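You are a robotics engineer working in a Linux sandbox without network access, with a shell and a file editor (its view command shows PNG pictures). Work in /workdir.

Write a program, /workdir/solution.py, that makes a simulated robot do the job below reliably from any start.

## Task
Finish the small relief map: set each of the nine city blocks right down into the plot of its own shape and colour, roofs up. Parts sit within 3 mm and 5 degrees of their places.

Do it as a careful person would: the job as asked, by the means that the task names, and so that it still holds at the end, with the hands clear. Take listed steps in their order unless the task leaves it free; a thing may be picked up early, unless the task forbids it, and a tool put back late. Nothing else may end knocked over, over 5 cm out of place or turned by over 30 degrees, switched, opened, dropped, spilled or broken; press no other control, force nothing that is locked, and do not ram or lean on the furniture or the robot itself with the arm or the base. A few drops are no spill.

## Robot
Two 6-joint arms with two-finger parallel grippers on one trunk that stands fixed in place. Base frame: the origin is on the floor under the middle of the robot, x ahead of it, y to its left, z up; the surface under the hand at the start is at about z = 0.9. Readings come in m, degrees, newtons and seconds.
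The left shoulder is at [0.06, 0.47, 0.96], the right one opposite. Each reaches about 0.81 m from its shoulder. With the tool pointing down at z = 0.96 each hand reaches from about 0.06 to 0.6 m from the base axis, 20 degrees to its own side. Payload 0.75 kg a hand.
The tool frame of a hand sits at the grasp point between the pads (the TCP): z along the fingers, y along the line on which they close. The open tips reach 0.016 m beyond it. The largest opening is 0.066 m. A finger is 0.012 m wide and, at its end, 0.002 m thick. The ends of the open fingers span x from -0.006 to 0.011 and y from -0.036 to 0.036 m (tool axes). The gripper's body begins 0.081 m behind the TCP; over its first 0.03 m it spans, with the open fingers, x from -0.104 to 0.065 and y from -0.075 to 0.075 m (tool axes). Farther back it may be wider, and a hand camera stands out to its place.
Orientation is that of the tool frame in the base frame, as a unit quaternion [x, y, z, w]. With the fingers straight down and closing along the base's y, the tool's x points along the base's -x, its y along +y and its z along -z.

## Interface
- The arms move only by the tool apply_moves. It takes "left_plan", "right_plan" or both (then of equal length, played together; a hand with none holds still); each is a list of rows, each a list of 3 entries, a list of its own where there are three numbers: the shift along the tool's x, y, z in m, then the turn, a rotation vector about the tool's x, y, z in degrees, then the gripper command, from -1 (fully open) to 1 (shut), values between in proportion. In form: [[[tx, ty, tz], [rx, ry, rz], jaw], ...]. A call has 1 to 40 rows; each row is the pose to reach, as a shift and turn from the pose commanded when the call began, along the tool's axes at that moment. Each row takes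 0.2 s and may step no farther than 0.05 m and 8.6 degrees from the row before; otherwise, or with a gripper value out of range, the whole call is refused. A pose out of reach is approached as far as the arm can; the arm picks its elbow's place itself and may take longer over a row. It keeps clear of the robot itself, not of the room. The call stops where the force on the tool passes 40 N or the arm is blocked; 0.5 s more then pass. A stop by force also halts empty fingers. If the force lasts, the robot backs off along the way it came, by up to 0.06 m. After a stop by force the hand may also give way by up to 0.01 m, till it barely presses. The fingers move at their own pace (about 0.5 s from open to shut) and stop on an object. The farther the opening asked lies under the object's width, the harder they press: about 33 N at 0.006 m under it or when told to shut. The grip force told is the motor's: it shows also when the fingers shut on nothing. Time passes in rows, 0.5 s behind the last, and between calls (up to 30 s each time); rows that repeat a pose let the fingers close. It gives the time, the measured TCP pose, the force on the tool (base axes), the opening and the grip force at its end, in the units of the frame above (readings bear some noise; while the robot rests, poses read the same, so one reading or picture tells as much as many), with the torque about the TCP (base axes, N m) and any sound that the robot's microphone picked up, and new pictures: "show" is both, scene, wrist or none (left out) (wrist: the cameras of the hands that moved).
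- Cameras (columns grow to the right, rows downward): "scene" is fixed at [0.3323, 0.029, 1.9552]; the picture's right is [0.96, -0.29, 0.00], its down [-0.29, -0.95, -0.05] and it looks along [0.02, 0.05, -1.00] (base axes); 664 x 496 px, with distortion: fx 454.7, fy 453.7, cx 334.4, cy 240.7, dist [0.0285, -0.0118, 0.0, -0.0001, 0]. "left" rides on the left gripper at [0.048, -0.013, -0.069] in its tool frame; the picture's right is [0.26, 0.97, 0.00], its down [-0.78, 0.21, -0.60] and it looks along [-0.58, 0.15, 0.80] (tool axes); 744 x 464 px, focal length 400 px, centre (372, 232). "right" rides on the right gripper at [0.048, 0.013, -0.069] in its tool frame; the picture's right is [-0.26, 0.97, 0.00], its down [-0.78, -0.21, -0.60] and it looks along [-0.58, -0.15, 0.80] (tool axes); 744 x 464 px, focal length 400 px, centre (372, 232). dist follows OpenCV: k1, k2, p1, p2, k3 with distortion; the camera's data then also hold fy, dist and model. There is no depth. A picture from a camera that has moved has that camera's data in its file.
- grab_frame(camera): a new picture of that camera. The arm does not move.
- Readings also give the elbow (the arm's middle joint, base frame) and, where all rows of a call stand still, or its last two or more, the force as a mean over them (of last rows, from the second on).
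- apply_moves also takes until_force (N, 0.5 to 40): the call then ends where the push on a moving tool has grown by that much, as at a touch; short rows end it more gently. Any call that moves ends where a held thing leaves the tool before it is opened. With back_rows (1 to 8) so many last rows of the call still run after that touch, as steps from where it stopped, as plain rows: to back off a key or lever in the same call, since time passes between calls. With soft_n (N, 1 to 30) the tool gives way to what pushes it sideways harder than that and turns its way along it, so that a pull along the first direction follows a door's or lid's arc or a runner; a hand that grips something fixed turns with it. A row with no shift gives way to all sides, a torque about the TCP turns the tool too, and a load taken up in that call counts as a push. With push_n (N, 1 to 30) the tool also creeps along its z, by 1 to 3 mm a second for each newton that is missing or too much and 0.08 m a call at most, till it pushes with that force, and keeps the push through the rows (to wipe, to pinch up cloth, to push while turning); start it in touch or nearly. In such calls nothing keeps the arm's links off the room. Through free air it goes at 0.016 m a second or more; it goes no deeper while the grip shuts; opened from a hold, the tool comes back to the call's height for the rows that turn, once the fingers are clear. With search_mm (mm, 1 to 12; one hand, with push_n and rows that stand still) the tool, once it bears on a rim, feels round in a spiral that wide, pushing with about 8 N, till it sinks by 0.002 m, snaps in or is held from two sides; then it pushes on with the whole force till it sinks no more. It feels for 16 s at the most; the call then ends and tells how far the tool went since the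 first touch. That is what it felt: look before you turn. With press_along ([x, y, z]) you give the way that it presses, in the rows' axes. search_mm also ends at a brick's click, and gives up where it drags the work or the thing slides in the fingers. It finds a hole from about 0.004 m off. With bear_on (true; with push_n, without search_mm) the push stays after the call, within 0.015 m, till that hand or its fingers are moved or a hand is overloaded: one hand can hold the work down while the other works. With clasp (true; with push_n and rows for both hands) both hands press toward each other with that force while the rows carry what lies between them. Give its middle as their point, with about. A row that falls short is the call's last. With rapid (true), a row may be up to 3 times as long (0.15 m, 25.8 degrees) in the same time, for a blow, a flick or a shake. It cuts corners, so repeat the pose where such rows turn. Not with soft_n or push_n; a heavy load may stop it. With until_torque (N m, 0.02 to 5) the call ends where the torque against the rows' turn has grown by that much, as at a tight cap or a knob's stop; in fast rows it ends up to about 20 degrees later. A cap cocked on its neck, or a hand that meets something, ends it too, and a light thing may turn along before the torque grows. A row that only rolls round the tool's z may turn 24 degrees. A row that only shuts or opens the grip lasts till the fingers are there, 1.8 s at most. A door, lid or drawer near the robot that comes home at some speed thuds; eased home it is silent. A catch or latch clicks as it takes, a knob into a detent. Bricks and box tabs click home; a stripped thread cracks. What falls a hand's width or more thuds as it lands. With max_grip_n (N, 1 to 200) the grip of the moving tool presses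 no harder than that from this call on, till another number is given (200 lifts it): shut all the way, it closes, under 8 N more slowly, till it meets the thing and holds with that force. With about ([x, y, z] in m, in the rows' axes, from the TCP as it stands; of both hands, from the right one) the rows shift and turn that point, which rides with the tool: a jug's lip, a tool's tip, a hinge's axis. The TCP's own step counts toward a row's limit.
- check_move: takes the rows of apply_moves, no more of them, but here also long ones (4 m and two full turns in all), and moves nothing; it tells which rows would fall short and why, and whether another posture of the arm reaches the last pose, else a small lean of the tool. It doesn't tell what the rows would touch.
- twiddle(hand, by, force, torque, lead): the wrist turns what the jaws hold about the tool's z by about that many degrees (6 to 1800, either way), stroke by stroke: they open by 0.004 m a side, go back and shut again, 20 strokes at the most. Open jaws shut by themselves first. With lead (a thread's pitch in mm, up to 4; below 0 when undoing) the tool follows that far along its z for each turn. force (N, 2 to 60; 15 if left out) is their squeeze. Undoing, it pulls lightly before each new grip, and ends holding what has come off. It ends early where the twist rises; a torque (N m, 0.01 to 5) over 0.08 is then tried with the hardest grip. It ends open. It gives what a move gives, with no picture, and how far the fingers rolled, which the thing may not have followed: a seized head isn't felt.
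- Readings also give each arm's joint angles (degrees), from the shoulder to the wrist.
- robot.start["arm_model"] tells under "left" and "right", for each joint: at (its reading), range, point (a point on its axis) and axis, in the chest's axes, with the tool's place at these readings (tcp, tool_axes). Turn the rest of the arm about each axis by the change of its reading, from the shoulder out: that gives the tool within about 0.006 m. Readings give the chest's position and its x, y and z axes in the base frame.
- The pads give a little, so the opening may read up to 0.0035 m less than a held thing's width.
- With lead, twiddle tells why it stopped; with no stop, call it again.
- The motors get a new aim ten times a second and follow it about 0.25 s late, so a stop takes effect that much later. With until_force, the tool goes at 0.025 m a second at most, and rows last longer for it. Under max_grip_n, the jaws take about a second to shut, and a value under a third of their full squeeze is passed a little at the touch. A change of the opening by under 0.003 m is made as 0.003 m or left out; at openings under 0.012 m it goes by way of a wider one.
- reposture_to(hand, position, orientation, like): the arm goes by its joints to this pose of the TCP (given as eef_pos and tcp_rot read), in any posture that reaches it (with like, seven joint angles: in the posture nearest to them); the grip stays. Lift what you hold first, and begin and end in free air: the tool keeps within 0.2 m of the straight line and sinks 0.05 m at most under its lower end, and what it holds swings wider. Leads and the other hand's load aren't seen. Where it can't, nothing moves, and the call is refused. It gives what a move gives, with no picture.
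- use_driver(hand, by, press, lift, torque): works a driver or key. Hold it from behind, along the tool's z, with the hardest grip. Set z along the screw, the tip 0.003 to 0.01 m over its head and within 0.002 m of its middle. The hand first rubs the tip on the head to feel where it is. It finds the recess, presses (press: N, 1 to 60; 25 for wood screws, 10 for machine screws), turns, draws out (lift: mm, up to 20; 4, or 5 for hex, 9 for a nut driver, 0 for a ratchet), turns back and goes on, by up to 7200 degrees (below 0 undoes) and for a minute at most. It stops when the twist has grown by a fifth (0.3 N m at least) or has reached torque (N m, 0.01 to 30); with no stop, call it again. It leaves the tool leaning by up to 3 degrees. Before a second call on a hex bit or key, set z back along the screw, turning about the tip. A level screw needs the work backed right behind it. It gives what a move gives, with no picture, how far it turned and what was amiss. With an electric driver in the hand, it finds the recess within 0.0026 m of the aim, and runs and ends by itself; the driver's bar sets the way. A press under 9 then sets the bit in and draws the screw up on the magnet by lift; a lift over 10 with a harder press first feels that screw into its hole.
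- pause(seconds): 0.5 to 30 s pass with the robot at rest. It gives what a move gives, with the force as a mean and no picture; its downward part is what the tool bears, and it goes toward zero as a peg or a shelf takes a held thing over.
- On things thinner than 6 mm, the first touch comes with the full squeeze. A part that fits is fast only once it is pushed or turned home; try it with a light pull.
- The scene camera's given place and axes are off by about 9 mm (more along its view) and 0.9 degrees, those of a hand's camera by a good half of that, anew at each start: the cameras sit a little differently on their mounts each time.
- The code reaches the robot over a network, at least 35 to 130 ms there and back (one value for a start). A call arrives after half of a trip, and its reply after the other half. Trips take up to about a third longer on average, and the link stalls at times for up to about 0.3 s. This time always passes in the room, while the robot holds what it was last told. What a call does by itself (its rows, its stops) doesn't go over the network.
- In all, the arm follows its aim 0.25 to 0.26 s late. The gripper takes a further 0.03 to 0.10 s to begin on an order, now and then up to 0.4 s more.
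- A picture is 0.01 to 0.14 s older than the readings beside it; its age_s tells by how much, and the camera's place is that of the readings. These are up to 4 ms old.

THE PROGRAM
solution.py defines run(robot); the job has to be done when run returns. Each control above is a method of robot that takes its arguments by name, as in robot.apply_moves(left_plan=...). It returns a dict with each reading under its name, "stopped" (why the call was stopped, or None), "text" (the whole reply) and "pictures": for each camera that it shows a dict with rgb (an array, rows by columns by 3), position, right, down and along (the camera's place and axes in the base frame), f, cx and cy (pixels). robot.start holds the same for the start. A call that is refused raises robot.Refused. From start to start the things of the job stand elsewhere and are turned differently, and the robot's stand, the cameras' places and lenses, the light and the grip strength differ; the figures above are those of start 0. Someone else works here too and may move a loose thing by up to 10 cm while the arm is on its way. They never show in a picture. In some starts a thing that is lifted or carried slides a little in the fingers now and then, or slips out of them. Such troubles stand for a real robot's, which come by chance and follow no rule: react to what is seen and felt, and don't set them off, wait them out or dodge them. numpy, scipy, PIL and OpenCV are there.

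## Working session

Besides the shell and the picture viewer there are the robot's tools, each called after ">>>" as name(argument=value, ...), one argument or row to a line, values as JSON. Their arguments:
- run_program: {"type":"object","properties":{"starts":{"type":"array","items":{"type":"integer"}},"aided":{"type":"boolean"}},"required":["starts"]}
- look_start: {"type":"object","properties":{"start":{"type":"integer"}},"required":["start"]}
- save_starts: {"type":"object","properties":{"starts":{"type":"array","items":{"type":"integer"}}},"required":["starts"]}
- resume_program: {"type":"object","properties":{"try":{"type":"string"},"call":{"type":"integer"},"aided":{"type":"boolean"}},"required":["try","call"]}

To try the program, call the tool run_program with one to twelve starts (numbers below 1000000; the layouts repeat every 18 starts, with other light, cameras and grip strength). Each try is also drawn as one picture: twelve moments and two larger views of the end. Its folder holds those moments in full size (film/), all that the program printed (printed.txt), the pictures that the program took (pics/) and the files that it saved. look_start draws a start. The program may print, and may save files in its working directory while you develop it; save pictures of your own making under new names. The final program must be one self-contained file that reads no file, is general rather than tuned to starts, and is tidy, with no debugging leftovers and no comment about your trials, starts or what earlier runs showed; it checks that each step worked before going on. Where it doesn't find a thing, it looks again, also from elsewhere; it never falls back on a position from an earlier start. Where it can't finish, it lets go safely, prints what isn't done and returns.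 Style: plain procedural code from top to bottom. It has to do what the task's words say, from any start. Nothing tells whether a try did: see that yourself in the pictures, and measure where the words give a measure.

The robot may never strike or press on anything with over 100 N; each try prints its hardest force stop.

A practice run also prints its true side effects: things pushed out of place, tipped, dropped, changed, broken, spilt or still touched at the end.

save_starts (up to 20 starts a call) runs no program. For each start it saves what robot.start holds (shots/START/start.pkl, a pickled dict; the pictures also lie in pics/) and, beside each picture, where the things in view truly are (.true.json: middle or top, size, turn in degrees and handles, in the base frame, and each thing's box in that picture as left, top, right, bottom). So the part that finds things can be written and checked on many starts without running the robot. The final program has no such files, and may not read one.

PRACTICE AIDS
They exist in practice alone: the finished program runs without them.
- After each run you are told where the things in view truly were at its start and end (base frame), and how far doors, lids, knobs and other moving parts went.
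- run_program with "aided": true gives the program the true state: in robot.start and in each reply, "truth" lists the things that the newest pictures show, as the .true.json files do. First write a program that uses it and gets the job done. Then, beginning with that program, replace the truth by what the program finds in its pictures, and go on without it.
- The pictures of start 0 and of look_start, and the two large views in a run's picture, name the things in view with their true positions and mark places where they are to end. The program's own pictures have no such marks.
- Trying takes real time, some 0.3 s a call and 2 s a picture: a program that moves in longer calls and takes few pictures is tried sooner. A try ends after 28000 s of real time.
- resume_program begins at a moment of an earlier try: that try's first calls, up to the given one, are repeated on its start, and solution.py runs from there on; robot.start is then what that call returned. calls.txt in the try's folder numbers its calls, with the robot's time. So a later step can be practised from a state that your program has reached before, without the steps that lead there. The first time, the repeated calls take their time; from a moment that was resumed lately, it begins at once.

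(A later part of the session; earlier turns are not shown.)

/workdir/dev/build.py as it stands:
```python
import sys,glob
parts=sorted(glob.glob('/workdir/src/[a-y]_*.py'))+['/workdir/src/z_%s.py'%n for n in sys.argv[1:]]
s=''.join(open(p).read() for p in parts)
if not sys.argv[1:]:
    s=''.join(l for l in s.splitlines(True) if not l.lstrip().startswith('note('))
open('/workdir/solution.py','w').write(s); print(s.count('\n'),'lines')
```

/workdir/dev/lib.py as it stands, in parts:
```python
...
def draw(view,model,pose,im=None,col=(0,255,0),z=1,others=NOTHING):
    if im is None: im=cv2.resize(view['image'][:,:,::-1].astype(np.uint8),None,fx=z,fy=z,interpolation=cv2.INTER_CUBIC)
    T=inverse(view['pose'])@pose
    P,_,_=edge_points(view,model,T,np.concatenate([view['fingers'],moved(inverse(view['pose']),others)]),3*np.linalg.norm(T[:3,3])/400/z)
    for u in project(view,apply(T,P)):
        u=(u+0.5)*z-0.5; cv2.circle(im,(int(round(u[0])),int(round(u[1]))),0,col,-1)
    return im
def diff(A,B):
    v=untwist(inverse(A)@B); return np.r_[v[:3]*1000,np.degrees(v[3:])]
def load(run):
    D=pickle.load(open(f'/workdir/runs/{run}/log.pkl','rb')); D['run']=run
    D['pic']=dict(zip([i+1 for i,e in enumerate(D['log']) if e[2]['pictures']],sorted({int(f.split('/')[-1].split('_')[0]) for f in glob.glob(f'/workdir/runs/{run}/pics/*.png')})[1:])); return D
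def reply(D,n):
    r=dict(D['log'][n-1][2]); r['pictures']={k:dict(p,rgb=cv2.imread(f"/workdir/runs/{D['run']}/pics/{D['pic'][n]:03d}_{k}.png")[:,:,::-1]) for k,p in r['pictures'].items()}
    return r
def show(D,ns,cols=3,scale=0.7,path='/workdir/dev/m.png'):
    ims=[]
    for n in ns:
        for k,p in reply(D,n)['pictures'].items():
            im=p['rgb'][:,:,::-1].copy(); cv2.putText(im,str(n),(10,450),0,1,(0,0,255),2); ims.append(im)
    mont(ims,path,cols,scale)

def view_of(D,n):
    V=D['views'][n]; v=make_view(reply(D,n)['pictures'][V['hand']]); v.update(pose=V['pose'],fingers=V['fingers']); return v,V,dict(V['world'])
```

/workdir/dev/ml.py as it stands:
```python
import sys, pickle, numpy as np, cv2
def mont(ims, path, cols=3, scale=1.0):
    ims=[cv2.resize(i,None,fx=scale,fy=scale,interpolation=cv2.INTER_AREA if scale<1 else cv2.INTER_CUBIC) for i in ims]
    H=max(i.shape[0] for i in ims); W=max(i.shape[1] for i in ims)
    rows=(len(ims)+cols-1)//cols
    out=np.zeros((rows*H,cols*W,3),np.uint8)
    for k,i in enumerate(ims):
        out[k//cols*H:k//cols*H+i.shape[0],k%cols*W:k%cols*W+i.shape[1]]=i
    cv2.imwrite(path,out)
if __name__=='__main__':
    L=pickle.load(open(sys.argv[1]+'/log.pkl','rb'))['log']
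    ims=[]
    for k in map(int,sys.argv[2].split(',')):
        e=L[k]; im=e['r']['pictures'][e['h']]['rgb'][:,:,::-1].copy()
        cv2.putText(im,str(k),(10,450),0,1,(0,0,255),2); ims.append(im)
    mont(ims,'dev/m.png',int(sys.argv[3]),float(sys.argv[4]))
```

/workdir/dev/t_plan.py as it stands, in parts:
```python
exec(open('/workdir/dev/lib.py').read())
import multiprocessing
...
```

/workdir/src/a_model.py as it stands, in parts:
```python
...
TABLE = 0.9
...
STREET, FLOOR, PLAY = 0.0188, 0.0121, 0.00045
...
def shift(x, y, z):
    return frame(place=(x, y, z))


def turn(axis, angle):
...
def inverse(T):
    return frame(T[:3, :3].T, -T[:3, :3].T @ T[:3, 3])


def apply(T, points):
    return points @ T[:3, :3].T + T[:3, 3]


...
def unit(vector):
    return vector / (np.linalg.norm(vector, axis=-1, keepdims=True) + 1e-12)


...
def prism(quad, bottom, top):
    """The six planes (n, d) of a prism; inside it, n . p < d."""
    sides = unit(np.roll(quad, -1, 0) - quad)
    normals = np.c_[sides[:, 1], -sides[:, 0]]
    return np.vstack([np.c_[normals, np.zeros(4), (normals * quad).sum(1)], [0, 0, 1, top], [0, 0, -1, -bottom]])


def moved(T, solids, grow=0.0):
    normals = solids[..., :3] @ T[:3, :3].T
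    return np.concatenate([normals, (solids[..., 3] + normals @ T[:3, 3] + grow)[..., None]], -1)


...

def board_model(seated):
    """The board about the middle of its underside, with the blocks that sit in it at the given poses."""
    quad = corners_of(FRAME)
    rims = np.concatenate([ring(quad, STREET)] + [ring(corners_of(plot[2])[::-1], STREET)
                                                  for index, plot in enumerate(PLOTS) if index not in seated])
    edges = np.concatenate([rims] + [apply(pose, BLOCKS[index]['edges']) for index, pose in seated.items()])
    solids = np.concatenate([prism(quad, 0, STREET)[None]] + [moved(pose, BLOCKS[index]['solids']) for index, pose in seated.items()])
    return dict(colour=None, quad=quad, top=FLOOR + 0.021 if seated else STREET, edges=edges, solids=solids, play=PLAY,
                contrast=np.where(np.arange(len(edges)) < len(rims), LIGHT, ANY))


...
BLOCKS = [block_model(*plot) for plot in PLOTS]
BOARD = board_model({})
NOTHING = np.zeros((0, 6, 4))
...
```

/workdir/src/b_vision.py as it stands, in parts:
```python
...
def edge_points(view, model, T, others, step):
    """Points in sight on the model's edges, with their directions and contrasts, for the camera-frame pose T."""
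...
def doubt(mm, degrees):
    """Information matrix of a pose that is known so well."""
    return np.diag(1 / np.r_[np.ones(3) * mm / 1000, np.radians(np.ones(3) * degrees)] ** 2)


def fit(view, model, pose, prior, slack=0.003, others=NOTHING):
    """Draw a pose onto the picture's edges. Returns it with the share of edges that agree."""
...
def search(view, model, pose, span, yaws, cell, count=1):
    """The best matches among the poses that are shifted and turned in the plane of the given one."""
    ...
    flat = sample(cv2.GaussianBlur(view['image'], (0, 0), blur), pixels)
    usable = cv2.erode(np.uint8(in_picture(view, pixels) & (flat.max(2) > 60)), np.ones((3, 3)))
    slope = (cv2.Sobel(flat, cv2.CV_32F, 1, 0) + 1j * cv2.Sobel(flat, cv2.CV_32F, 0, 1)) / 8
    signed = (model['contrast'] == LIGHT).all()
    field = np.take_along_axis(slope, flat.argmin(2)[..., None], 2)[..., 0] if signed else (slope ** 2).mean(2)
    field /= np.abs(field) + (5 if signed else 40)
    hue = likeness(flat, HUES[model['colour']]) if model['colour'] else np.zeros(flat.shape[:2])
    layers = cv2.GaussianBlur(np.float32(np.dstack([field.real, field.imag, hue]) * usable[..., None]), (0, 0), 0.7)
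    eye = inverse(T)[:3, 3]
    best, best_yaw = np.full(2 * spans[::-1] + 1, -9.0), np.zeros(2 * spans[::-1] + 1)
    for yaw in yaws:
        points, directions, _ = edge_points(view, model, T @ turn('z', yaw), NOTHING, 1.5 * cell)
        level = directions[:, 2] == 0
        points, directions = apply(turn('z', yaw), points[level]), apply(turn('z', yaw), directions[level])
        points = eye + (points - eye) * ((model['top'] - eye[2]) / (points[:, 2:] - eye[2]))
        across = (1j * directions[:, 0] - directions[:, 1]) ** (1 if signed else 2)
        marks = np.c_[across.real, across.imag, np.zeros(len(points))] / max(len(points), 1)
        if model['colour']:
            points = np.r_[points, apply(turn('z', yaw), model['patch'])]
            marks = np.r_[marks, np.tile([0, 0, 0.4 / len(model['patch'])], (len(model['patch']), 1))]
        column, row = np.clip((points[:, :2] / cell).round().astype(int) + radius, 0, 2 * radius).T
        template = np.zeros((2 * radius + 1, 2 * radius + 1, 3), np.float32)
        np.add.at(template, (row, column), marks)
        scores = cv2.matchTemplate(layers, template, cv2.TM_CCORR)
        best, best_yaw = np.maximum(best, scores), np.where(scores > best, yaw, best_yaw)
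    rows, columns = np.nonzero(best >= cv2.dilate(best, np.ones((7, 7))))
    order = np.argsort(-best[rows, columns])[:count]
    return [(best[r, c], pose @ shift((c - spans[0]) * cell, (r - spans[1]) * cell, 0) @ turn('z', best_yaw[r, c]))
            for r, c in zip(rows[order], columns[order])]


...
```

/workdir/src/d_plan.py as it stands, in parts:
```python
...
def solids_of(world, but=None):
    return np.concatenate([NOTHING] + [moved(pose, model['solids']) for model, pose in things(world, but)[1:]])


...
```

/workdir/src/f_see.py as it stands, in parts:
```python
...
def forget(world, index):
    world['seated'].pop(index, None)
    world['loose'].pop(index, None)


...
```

```bash
cd /workdir; python dev/summ.py 013 | sed -E 's/<[0-9]+ hunt [0-9] 0\.[0-5][0-9][^>]*>//g; s/array//g; s/ +/ /g' | cut -c1-700 | awk 'length>60 || /#####/' | head -70
```

```text
##### 013_start0
 <3 scene board 0.99> calib 0.8485466979456929 1 <28 scene board 0.99> <28 scene block 7 1.06 [0.5 0.23] 135.18271> <28 scene block 4 1.01 [ 0.34 -0.28] -6.0857>
 [96] b7 l plot 0.1: c0 <112 FAULT perch> R![5.02, 1.43, 4.38, 3.47, -4.42, 0.67]
 [192] b1 l plot 0.7: <199 FAULT board> <202 board [0.34, 18.25, 2.03, -0.03, 0.01, -0.01, -6.61]> <202 board [0.92, 46.84, -65.59, 0.89, -0.02, 0.05, -7.13]> c1 a i s d R
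 [355] b0 l plot 0.8: c2 <375 FAULT dropboard> <378 LOST 0 [0.45 0.13 0.98]> <385 scene board 0.71> <385 scene block 0 0.99 [ 0.66 -0.04] -103.05>
 [385] b0 r STOP 21.2: <387 block [0.0, 0.28, -8.4, 9.43, -0.37, 0.07, 0.07, 14.79]> <390 scene board 0.71> <390 scene block 0 0.92 [ 0.72 -0.07] -24.602> <391 scene board 0.71> <391 scene block 0 0.92 [ 0.75 -0.05] 164.531> <392 scene board 0.71> <392 scene block 0 0.90 [ 0.78 -0.06] 169.339> <393 scene board 0.71> <393 scene block 0 0.90 [0.56 0.1 ] 88.593196>
 [393] b0 l STOP 8.9: <395 block [0.0, 0.37, 6.63, -8.38, -0.14, -0.02, -0.01, -0.11]> <402 scene board 0.71> <402 scene block 0 0.84 [0.58 0.34] -1.084047>
 [402] b0 l plot 0.6: <404 block [0.0, 0.36, -6.69, 2.04, -0.02, 0.07, -0.01, -0.3]> <410 scene board 0.71> <410 scene block 0 0.84 [ 0.21 -0.36] 84.2481>
 [410] b0 r STOP 7.9: <412 block [0.0, 0.26, 1.92, 8.81, -0.03, 0.03, -0.01, 10.28]> <418 scene board 0.71> <418 scene block 0 0.83 [ 0.21 -0.42] 87.5290>
 [418] b0 r STOP 8.2: <420 block [0.0, 0.42, -2.47, 4.08, -0.21, -0.11, 0.01, 3.01]> <426 scene board 0.71> <427 scene board 0.71> <428 scene board 0.71> <429 scene board 0.71>
##### 013_start12
 <3 scene board 0.92> calib 0.757446764633734 8 <26 scene board 0.92>
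 [54] b0 r plot 0.0: c2 <67 FAULT dropboard> <70 LOST 0 [ 0.39 -0.02 0.99]> <73 hunt 1 0.86 (([0.43, 0.07, 0.9 ]), 0)> <73 hunt 2 -1.00 None> <73 hunt 6 -1.00 None> <76 hunt 0 0.67 (([ 0.41, -0.05, 0.91]), 2)> <76 hunt 1 0.84 (([0.43, 0.07, 0.9 ]), 0)> <78 scene board 0.87> <78 scene block 0 0.96 [0.52 0.6 ] -90.58849>
 [110] b2 r plot 1.4: c1 <121 FAULT perch> R![3.28, -4.56, 5.57, -4.73, -3.99, 1.79]
 [163] b3 l STOP 5.4: <171 !! stopped in row 5 (left hand): the held thing left the tool; the commanded pose is now the measured one ['st> <172 LOST 3 [0.41 0.2 0.98]> <174 hunt 3 0.98 (([0.41, 0.2 , 0.9 ]), 0)> <174 hunt 6 -1.00 None> <176 scene board 0.79>
 [231] b5 l STOP 5.7: putdown <247 FAULT droptravel> <252 LOST 5 [0.36 0.15 0.98]> <254 hunt 1 0.99 (([0.43, 0.07, 0.9 ]), 0)> <254 hunt 5 0.94 (([0.43, 0.17, 0.9 ]), 1)> <254 hunt 6 -1.00 None> <256 scene board 0.76>
 [368] b6 r STOP 10.0: putdown <380 held [0.95, 2.13, 1.89, 0.16, -1.67, 0.53, 7.09]>
 [423] b1 r STOP 23.5: <429 at grasp [9.59, -8.3, -17.64, 2.17, 0.39, 0.41, 0.016]> <434 hunt 1 0.92 (([0.43, 0.08, 0.9 ]), 0)> <436 scene board 0.68>
 [436] b0 l plot 25.1: <438 block [0.0, 0.26, -8.84, 12.98, 0.09, -0.02, 0.0, 0.96]> <440 hunt 1 -1.00 None> <443 hunt 1 -1.00 None> <445 scene board 0.68> <445 scene block 0 0.85 [0.39 0.02] -151.7863>
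 [445] b0 r STOP 4.3: <447 block [0.0, 0.21, -0.03, -0.04, 0.01, 0.0, -0.0, -0.79]> <450 hunt 0 0.61 (([ 0.4 , -0.04, 0.9 ]), 10)> <450 hunt 1 0.95 (([0.43, 0.08, 0.9 ]), 1)> <453 hunt 1 0.90 (([0.43, 0.08, 0.9 ]), 0)> <455 scene board 0.68> <455 scene block 0 0.82 [ 0.27 -0.21] 179.034>
 [455] b0 r plot 21.1: <457 block [0.0, 0.32, 1.85, -5.45, -0.12, 0.05, -0.03, -0.71]> <459 hunt 1 -1.00 None> <462 hunt 1 -1.00 None> <465 scene board 0.68> <465 scene block 0 0.77 [0.71 0.59] -7.484046>
 [465] b0 l STOP 26.3: <467 block [0.0, 0.21, 10.95, 10.44, -0.11, 0.01, 0.04, 4.64]> <470 hunt 1 -1.00 None> <472 hunt 1 -1.00 None> <474 scene board 0.68> <474 scene block 0 0.92 [0.52 0.57] -90.99052>
 [474] b0 l STOP 25.1: <476 block [0.0, 0.25, -6.07, 8.76, 0.39, -0.06, -0.04, 1.92]> <478 hunt 1 -1.00 None> <481 hunt 1 -1.00 None> <483 scene board 0.69> <483 scene block 0 0.77 [0.36 0.28] -177.5936>
 [483] b0 l STOP 25.1: <485 block [0.0, 0.34, -1.84, -8.55, 0.05, -0.02, -0.02, -2.95]> <488 hunt 1 -1.00 None> <490 hunt 1 -1.00 None> <493 scene board 0.68> <493 scene block 0 0.76 [0.75 0.53] -92.67200>
 [493] b0 l STOP 38.1: <495 block [0.0, 0.26, 4.51, 2.16, -0.15, 0.02, 0.01, 11.74]> <498 hunt 1 -1.00 None> <500 hunt 1 -1.00 None> <502 scene board 0.68> <502 scene block 0 0.67 [ 0.41 -0.05] -0.0061>
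 [502] b0 r plot 44.2: <504 block [0.0, 0.5, -2.44, -3.01, 0.48, 0.02, 0.03, -1.0]> <506 hunt 0 0.72 (([ 0.41, -0.05, 0.91]), 10)> <509 hunt 0 0.64 (([ 0.41, -0.05, 0.91]), 7)> <511 scene board 0.68>
 [563] b1 r plot 32.3: c1 a i s d R <601 scene board 0.66> <602 scene board 0.67> <603 scene board 0.67> <604 scene board 0.67>
##### 013_start3
 <3 scene board 0.98> calib 1.3082269108123656 1 <30 scene board 0.98>
 [30] b8 r plot 0.0: c3 <42 FAULT dropboard> <45 LOST 8 [ 0.34 -0.12 0.99]> <47 hunt 2 -1.00 None> <47 hunt 4 -1.00 None> <47 hunt 6 -1.00 None> <47 hunt 8 0.95 (([ 0.34, -0.13, 0.92]), 1)> <49 scene board 0.92>
 [80] b4 r plot 0.0: c2 <90 FAULT perch> R![-3.42, -3.39, 5.0, -5.31, 4.67, -2.08]
 [199] b1 r plot 0.1: c0 <210 FAULT dropboard> <213 LOST 1 [ 0.44 -0.22 0.99]> <215 hunt 1 0.91 (([ 0.44, -0.23, 0.92]), 33)> <215 hunt 3 0.60 (([ 0.34, -0.11, 0.9 ]), 0)> <217 scene board 0.82>
 [310] b3 l STOP 4.0: putdown <320 FAULT droptravel> <325 LOST 3 [0.3 0.01 0.98]> <328 hunt 3 0.96 (([0.31, 0.07, 0.9 ]), 1)> <330 scene board 0.74>
 [402] b5 r plot 0.0: c0 a i s d d R <453 block [6.0, 0.79, 0.61, -0.01, -0.25, -0.29, -0.24, 0.14]>
##### 013_start7
 <3 scene board 1.00> calib 1.0445353210378634 1 <31 scene board 1.00>
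 [31] b8 r plot 0.0: <41 held [0.97, 5.5, 0.3, -0.63, 0.1, 1.7, 0.01]> c3 a i s d R
 [61] b2 r plot 0.0: <70 FAULT droptravel> <75 LOST 2 [ 0.43 -0.2 0.99]> <77 hunt 1 0.71 (([ 0.42, -0.14, 0.9 ]), 2)> <77 hunt 2 0.95 (([ 0.5 , -0.23, 0.9 ]), 0)> <77 hunt 3 -1.00 None> <77 hunt 5 0.60 (([ 0.37, -0.21, 0.9 ]), 1)> <79 scene board 0.93>
 [79] b6 r plot 0.0: <81 block [6.0, 0.07, -0.03, 0.02, -0.0, -0.0, 0.0, 0.05]> <83 hunt 0 -1.00 None> <83 hunt 1 -1.00 None> <83 hunt 3 -1.00 None> <83 hunt 5 -1.00 None> <83 hunt 6 0.91 (([ 0.68, -0.36, 0.9 ]), 0)> <83 hunt 7 -1.00 None> <85 scene board 0.93>
 [113] b4 r plot 0.0: c2 <125 FAULT perch> R![2.66, -3.78, 5.31, -4.83, -3.64, -3.75]
 [238] b7 l plot 1.3: c0 <251 FAULT perch> <260 block [7.0, 0.72, -0.48, -2.6, 2.52, -5.25, -0.19, -3.61]> <263 hunt 7 0.90 (([ 0.31, -0.14, 0.92]), 10)>
 [364] b5 r plot 0.0: c0 <379 FAULT dropboard> <382 LOST 5 [ 0.39 -0.23 0.99]> <384 hunt 5 0.94 (([ 0.31, -0.16, 0.9 ]), 26)> <386 scene board 0.74>
 [386] b5 r plot 13.6: <388 block [5.0, 0.35, 0.16, 0.66, 0.03, -0.49, 0.08, -0.54]> <390 hunt 5 0.60 (([ 0.41, -0.08, 0.92]), 2)> <393 hunt 5 0.70 (([ 0.31, -0.16, 0.9 ]), 15)> <395 scene board 0.73> <395 scene block 5 0.96 [ 0.79 -0.21] 0.74128>
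 [415] b6 r plot 0.0: c2 a i s d R <446 scene board 0.73> <446 scene block 5 0.95 [0.67 0.24] -95.48617>
 [446] b5 l STOP 15.4: <448 block [5.0, 0.29, -12.58, 10.7, -0.19, 0.03, -0.03, -0.98]> <455 scene board 0.73> <455 scene block 5 0.89 [0.55 0.25] -90.66956>
 [455] b5 l STOP 7.0: <457 block [5.0, 0.27, 1.81, -0.54, 0.03, -0.02, -0.01, -5.61]> <464 scene board 0.72> <464 scene block 5 0.86 [ 0.55 -0.55] -95.768>
 [464] b5 r plot 0.2: <466 block [5.0, 0.27, 2.12, 1.98, 0.08, 0.04, -0.01, -0.78]> <474 scene board 0.73> <474 scene block 5 0.86 [0.55 0.38] -90.84548>
 [474] b5 l STOP 7.0: <476 block [5.0, 0.2, 11.89, -12.24, 0.07, -0.0, -0.01, -0.63]> <484 scene board 0.73> <484 scene block 5 0.85 [0.55 0.3 ] -90.57948>
 [484] b5 l STOP 7.1: <486 block [5.0, 0.28, 1.06, 0.79, -0.05, -0.01, 0.01, -5.57]> <493 scene board 0.73> <493 scene block 5 0.82 [0.67 0.27] -96.29514>
 [493] b5 l STOP 15.0: <495 block [5.0, 0.32, -0.45, -0.32, 0.15, 0.01, 0.0, -0.27]> <502 scene board 0.73> <502 scene block 5 0.79 [0.65 0.52] 68.966945>
 [502] b5 l STOP 7.8: <504 block [5.0, 0.29, 1.9, -4.39, 0.06, 0.0, -0.01, 15.06]> <511 scene board 0.73> <511 scene block 5 0.85 [0.55 0.41] -90.67564>
 [511] b5 l STOP 7.1: <513 block [5.0, 0.24, 9.4, 11.86, -0.45, -0.02, -0.02, -5.7]> <521 scene board 0.73> <522 scene board 0.73> <522 scene block 5 0.87 [0.55 0.48] -90.58605>
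 [522] b5 l STOP 7.2: <524 block [5.0, 0.2, 9.93, 12.26, -0.09, -0.01, 0.03, -3.9]> <532 scene board 0.73> <532 scene block 5 0.86 [0.55 0.33] -90.71110>
 [532] b5 l STOP 7.5: <534 block [5.0, 0.26, -3.0, 0.37, -0.28, -0.02, 0.02, -5.38]> <541 scene board 0.73> <541 scene block 5 0.92 [ 0.56 -0.06] -97.304>
 [541] b5 r plot 4.7: <543 block [5.0, 0.24, -0.05, 3.77, 0.02, 0.01, -0.01, -0.87]> <550 scene board 0.73> <551 scene board 0.73> <552 scene board 0.73> <553 scene board 0.73>
```

```bash
cd /workdir && cat > dev/t2.py <<'E'
exec(open('/workdir/dev/lib.py').read())
ims=[]
for run,n0,n1 in (('013_start0',378,385),('013_start12',70,78),('013_start7',382,394)):
    D=load(run)
    for n in [n for n in sorted(D['views']) if n0<=n<=n1][:3]:
        for k,p in reply(D,n)['pictures'].items():
            im=p['rgb'][:,:,::-1].copy(); cv2.putText(im,run+' %d'%n,(10,450),0,1,(0,0,255),2); ims.append(im)
    while len(ims)%3: ims.append(np.zeros_like(ims[0]))
mont(ims,'dev/m.png',3,0.75)
E
python dev/t2.py
```

```text
(no output)
```

View /workdir/dev/m.png

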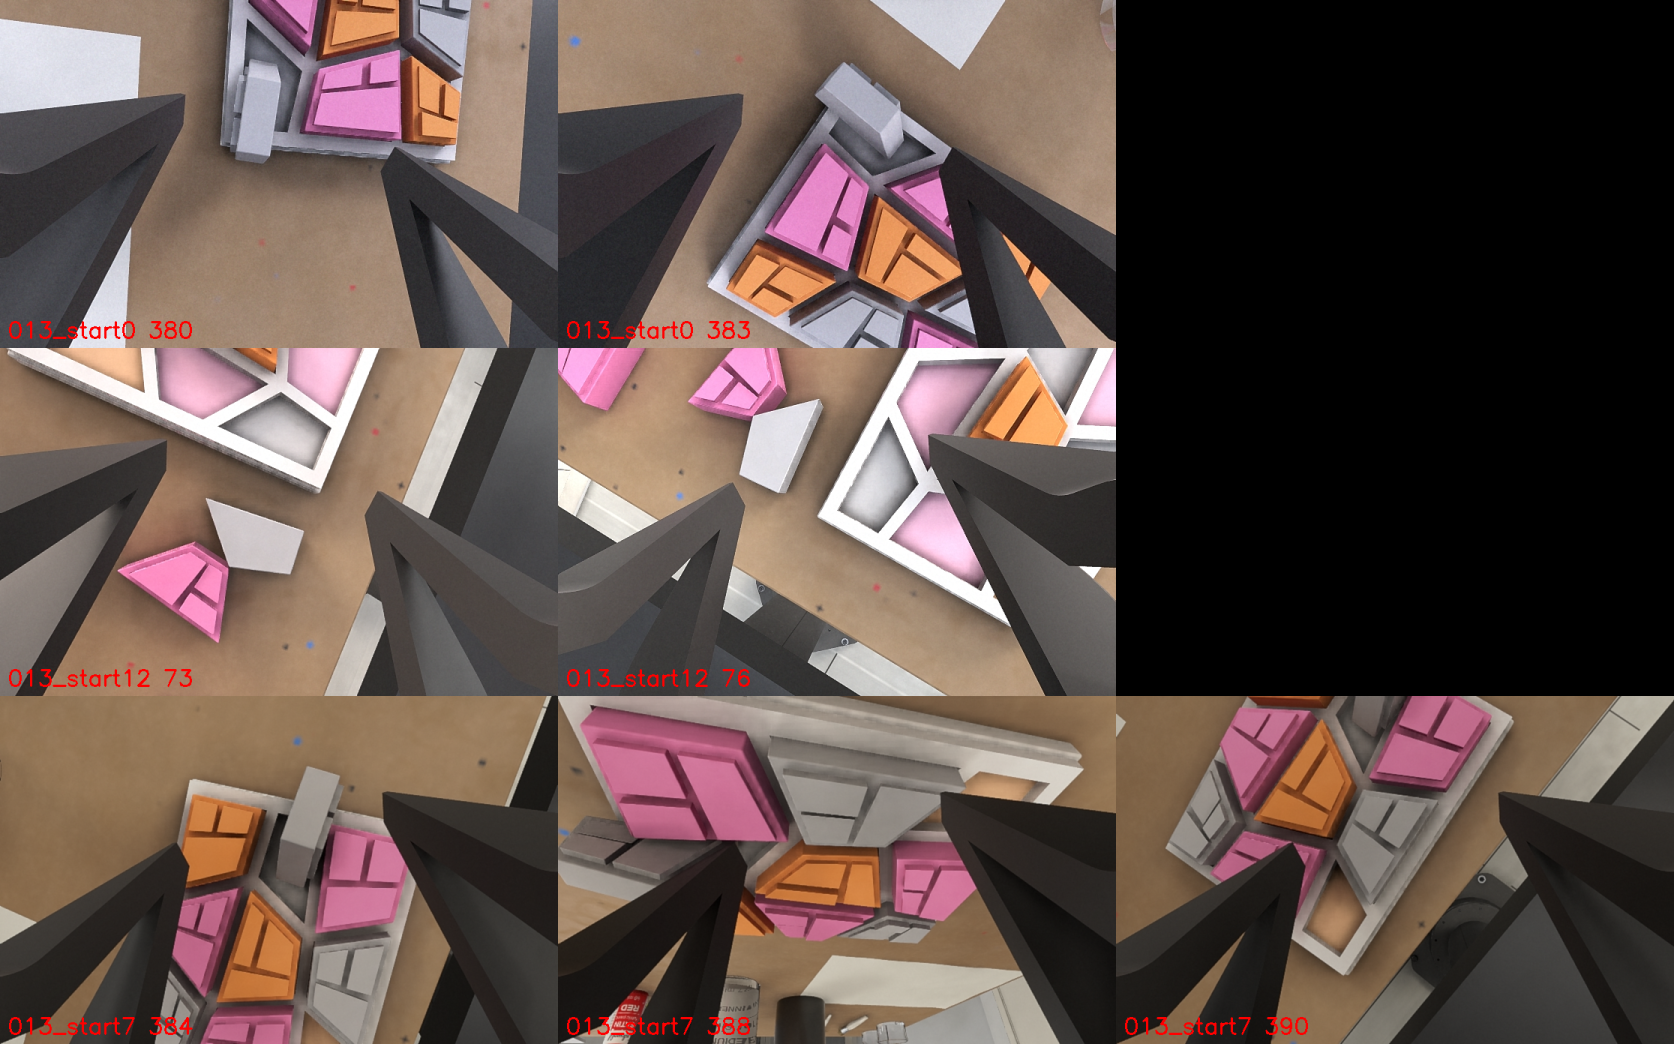

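```bash
cd /workdir
python - <<'E'
def sub(path, old, new):
    s=open(path).read()
    assert s.count(old)==1, (path, old, s.count(old))
    open(path,'w').write(s.replace(old,new))
sub('src/b_vision.py','''    eye = inverse(T)[:3, 3]
    best, best_yaw = np.full(2 * spans[::-1] + 1, -9.0), np.zeros(2 * spans[::-1] + 1)
    for yaw in yaws:
        points, directions, _ = edge_points(view, model, T @ turn('z', yaw), NOTHING, 1.5 * cell)
        level = directions[:, 2] == 0
        points, directions = apply(turn('z', yaw), points[level]), apply(turn('z', yaw), directions[level])
        points = eye + (points - eye) * ((model['top'] - eye[2]) / (points[:, 2:] - eye[2]))
        across = (1j * directions[:, 0] - directions[:, 1]) ** (1 if signed else 2)
        marks = np.c_[across.real, across.imag, np.zeros(len(points))] / max(len(points), 1)
        if model['colour']:
            points = np.r_[points, apply(turn('z', yaw), model['patch'])]
''','''    eye = inverse(T)[:3, 3]

    def on_plane(points, yaw):
        rays = apply(turn('z', yaw), points) - eye
        return eye + rays * (model['top'] - eye[2]) / rays[:, 2:]

    best, best_yaw = np.full(2 * spans[::-1] + 1, -9.0), np.zeros(2 * spans[::-1] + 1)
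    for yaw in yaws:
        points, directions, _ = edge_points(view, model, T @ turn('z', yaw), NOTHING, 1.5 * cell)
        starts, ends = (on_plane((points + way * directions)[np.abs(directions[:, 2]) < 0.99], yaw) for way in (0, 0.001))
        points, directions = starts, unit(ends - starts)
        across = (1j * directions[:, 0] - directions[:, 1]) ** (1 if signed else 2)
        marks = np.c_[across.real, across.imag, np.zeros(len(points))] / max(len(points), 1)
        if model['colour']:
            points = np.r_[points, on_plane(model['patch'], yaw)]
''')
sub('src/a_model.py','''def board_model(seated):''','''def tumbled_models(block):
    """The block lying on its roofs or standing on one of its sides; 'rest' is its pose in such a model."""
    middle = np.array([0, 0, block['top'] / 2])
    rests = [shift(0, 0, block['edges'][..., 2].max()) @ turn('x', 180)]
    for x, y, _, distance in block['solids'][0, :4]:
        rests.append(shift(-middle[2], 0, distance) @ turn('y', 90) @ turn('z', -math.degrees(math.atan2(y, x))))
    return [dict(block, rest=rest, top=apply(rest, middle)[2], edges=apply(rest, block['edges']), solids=moved(rest, block['solids']),
                 patch=apply(rest, block['patch'] - middle)) for rest in rests]


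def board_model(seated):''')
E
cat > dev/t2.py <<'E'
exec(open('/workdir/dev/lib.py').read())
def fits_in(world,index,pose):
    solids=np.concatenate([solids_of(world,index),moved(world['board'],prism(BOARD['quad'],-1,FLOOR)[None])])
    pts=apply(pose,BLOCKS[index]['patch']*[1,1,0.5])
    low=apply(pose,BLOCKS[index]['edges'][:,0])[:,2].min()-TABLE
    return low>-0.006 and not (solids[...,:3]@pts.T<solids[...,3:]).all(1).any()
def cands(view,world,index,point):
    others=np.concatenate([solids_of(world,index),moved(world['board'],prism(BOARD['quad'],0,FLOOR)[None])])
    hits=[]
    for model in tumbled_models(BLOCKS[index]):
        for dx,dy,z in itertools.product((-.07,0,.07),(-.07,0,.07),(0,0.016)):
            for score,pose in search(view,model,shift(point[0]+dx,point[1]+dy,TABLE+z),0.038,range(0,360,8),0.002,2):
                if fits_in(world,index,pose@model['rest']): hits.append((score,pose@model['rest']))
    hits.sort(key=first_of,reverse=True)
    return [(s,)+fit(view,BLOCKS[index],p,doubt(8,10),0.005,others) for s,p in hits[:40]],others
ims=[]
for run,index,ns,point in (('013_start0',0,(380,383),(0.45,0.13)),('013_start12',0,(73,76),(0.39,-0.02)),('013_start7',5,(384,390),(0.39,-0.23))):
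    D=load(run); VV=[view_of(D,n) for n in ns]; world=VV[1][2]; forget(world,index)
    for k in (0,1):
        t0=time.time(); v=VV[k][0]; C,others=cands(v,world,index,point); print(run,ns[k],'%.1fs'%(time.time()-t0))
        C=[(r,)+c for r,c in enumerate(C) if fits_in(world,index,c[1])]; C.sort(key=lambda c:-c[3])
        for r,s,p,sup in C[:4]:
            p2,s2=fit(VV[1-k][0],BLOCKS[index],p,doubt(5,5),0.006,others)
            print('   rank',r,'%.2f %.2f'%(s,sup),p[:3,3]*1000,p[:3,2],'other %.2f'%s2,diff(p,p2))
        ims.append(draw(v,BLOCKS[index],C[0][2],others=others,col=(0,0,255)) if C else v['image'].astype(np.uint8))
mont(ims,'dev/m.png',2,0.9)
E
python dev/t2.py
```

```text
013_start0 380 10.2s
   rank 11 0.83 0.74 [460.05 113.8  931.64] [ 0.99 -0.1   0.01] other 0.56 [-1.49 -2.55 -0.59 -0.85  2.48  1.47]
   rank 14 0.82 0.67 [462.4  118.4  939.83] [-0.02 -0.   -1.  ] other 0.40 [-1.94  0.13 -0.67 -1.68 -1.11  0.76]
   rank 24 0.78 0.65 [458.41  99.86 938.78] [ 0.99 -0.11 -0.01] other 0.50 [-0.15 -0.36 -0.9   0.07  1.94 -0.51]
   rank 5 0.89 0.64 [473.64  96.65 939.69] [ 0.04  0.03 -1.  ] other 0.39 [ 2.58  0.19 -0.02  0.2   0.29 -0.26]
013_start0 383 10.6s
   rank 3 0.89 0.86 [460.01 117.99 933.81] [ 0.99 -0.11  0.  ] other 0.83 [-0.16 -2.11  0.13 -0.23 -0.07  0.52]
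   rank 14 0.72 0.68 [361.37 123.36 931.67] [0.03 1.   0.03] other 0.45 [-0.58 -0.24  0.71 -0.16 -1.12  0.17]
   rank 29 0.64 0.67 [462.33  78.74 926.23] [ 0.05  0.   -1.  ] other 0.69 [ 2.23 -0.94  0.41 -0.62 -0.9   0.12]
   rank 35 0.60 0.57 [457.97  85.3  940.49] [-0.  0. -1.] other 0.60 [-1.35  1.68 -1.23  0.13 -1.61  0.22]
013_start12 73 10.8s
   rank 0 1.17 1.00 [397.06  23.75 924.49] [ 0.01 -0.   -1.  ] other 0.99 [ 0.42 -1.22  2.63  3.07 -0.23 -0.01]
   rank 3 1.02 0.80 [395.88  23.76 938.72] [ 0.01 -0.   -1.  ] other 0.49 [ 3.36 -1.32  0.1   0.48  0.32  0.14]
   rank 32 0.79 0.72 [442.15 -42.95 936.63] [ 0.01  0.98 -0.18] other 0.36 [-0.46 -0.2  -0.35  0.54  3.17 -0.89]
   rank 22 0.83 0.71 [422.27 -42.65 936.68] [ 0.01  0.98 -0.18] other 0.36 [-1.04  0.6  -0.68  0.35  2.61 -1.62]
013_start12 76 10.8s
   rank 0 1.15 1.00 [397.45  25.03 921.7 ] [ 0.01  0.05 -1.  ] other 0.98 [-0.43  1.17 -2.21 -0.13 -0.68 -0.11]
   rank 3 1.02 0.77 [396.82  14.49 940.42] [-0.03  0.11 -0.99] other 0.54 [ 5.15 -1.57  0.58  0.04  0.94  0.26]
   rank 1 1.12 0.75 [399.72  19.01 940.09] [ 0.02  0.08 -1.  ] other 0.65 [-1.34 -1.7  -0.34  0.08 -0.31 -0.42]
   rank 36 0.78 0.61 [391.    17.15 939.42] [ 1.   -0.06  0.03] other 0.16 [-0.66 -1.28  1.11  0.08 -0.56 -0.05]
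013_start7 384 10.8s
   rank 4 0.68 0.91 [ 374.62 -235.94  937.83] [-1.  0.  0.] other 0.78 [ 1.26  0.14  1.03 -0.14  0.53  0.44]
   rank 1 0.72 0.64 [ 354.89 -238.87  932.23] [ 1.   -0.01  0.04] other 0.23 [ 0.31 -0.18  0.16  0.09  0.03 -0.12]
   rank 11 0.59 0.60 [ 370.3  -235.51  926.12] [ 0.02 -0.01 -1.  ] other 0.38 [ 0.52 -0.88  0.47 -0.08 -0.12  0.05]
   rank 30 0.39 0.60 [ 359.31 -202.61  941.56] [-0.05 -0.05 -1.  ] other 0.49 [-0.49  0.19 -0.41 -0.25  0.07  0.18]
013_start7 390 11.0s
   rank 0 0.97 0.58 [ 307.77 -261.33  940.23] [ 0.04 -0.05 -1.  ] other 0.29 [ 2.73 -0.43  0.05 -0.85 -0.32  0.34]
   rank 4 0.87 0.56 [ 297.79 -167.41  946.7 ] [-0.99 -0.16 -0.03] other 0.24 [ 0.18  0.75 -0.6   0.31 -0.27 -0.78]
   rank 32 0.08 0.55 [ 284.69 -263.9   939.5 ] [1.   0.09 0.03] other 0.11 [ 0.09 -0.47 -1.02 -0.24  0.55 -0.26]
   rank 28 0.33 0.52 [ 374.4  -178.53  949.56] [ 0.22 -0.98 -0.04] other 0.36 [-0.02  3.73  1.08 -0.54 -0.08  1.78]
```

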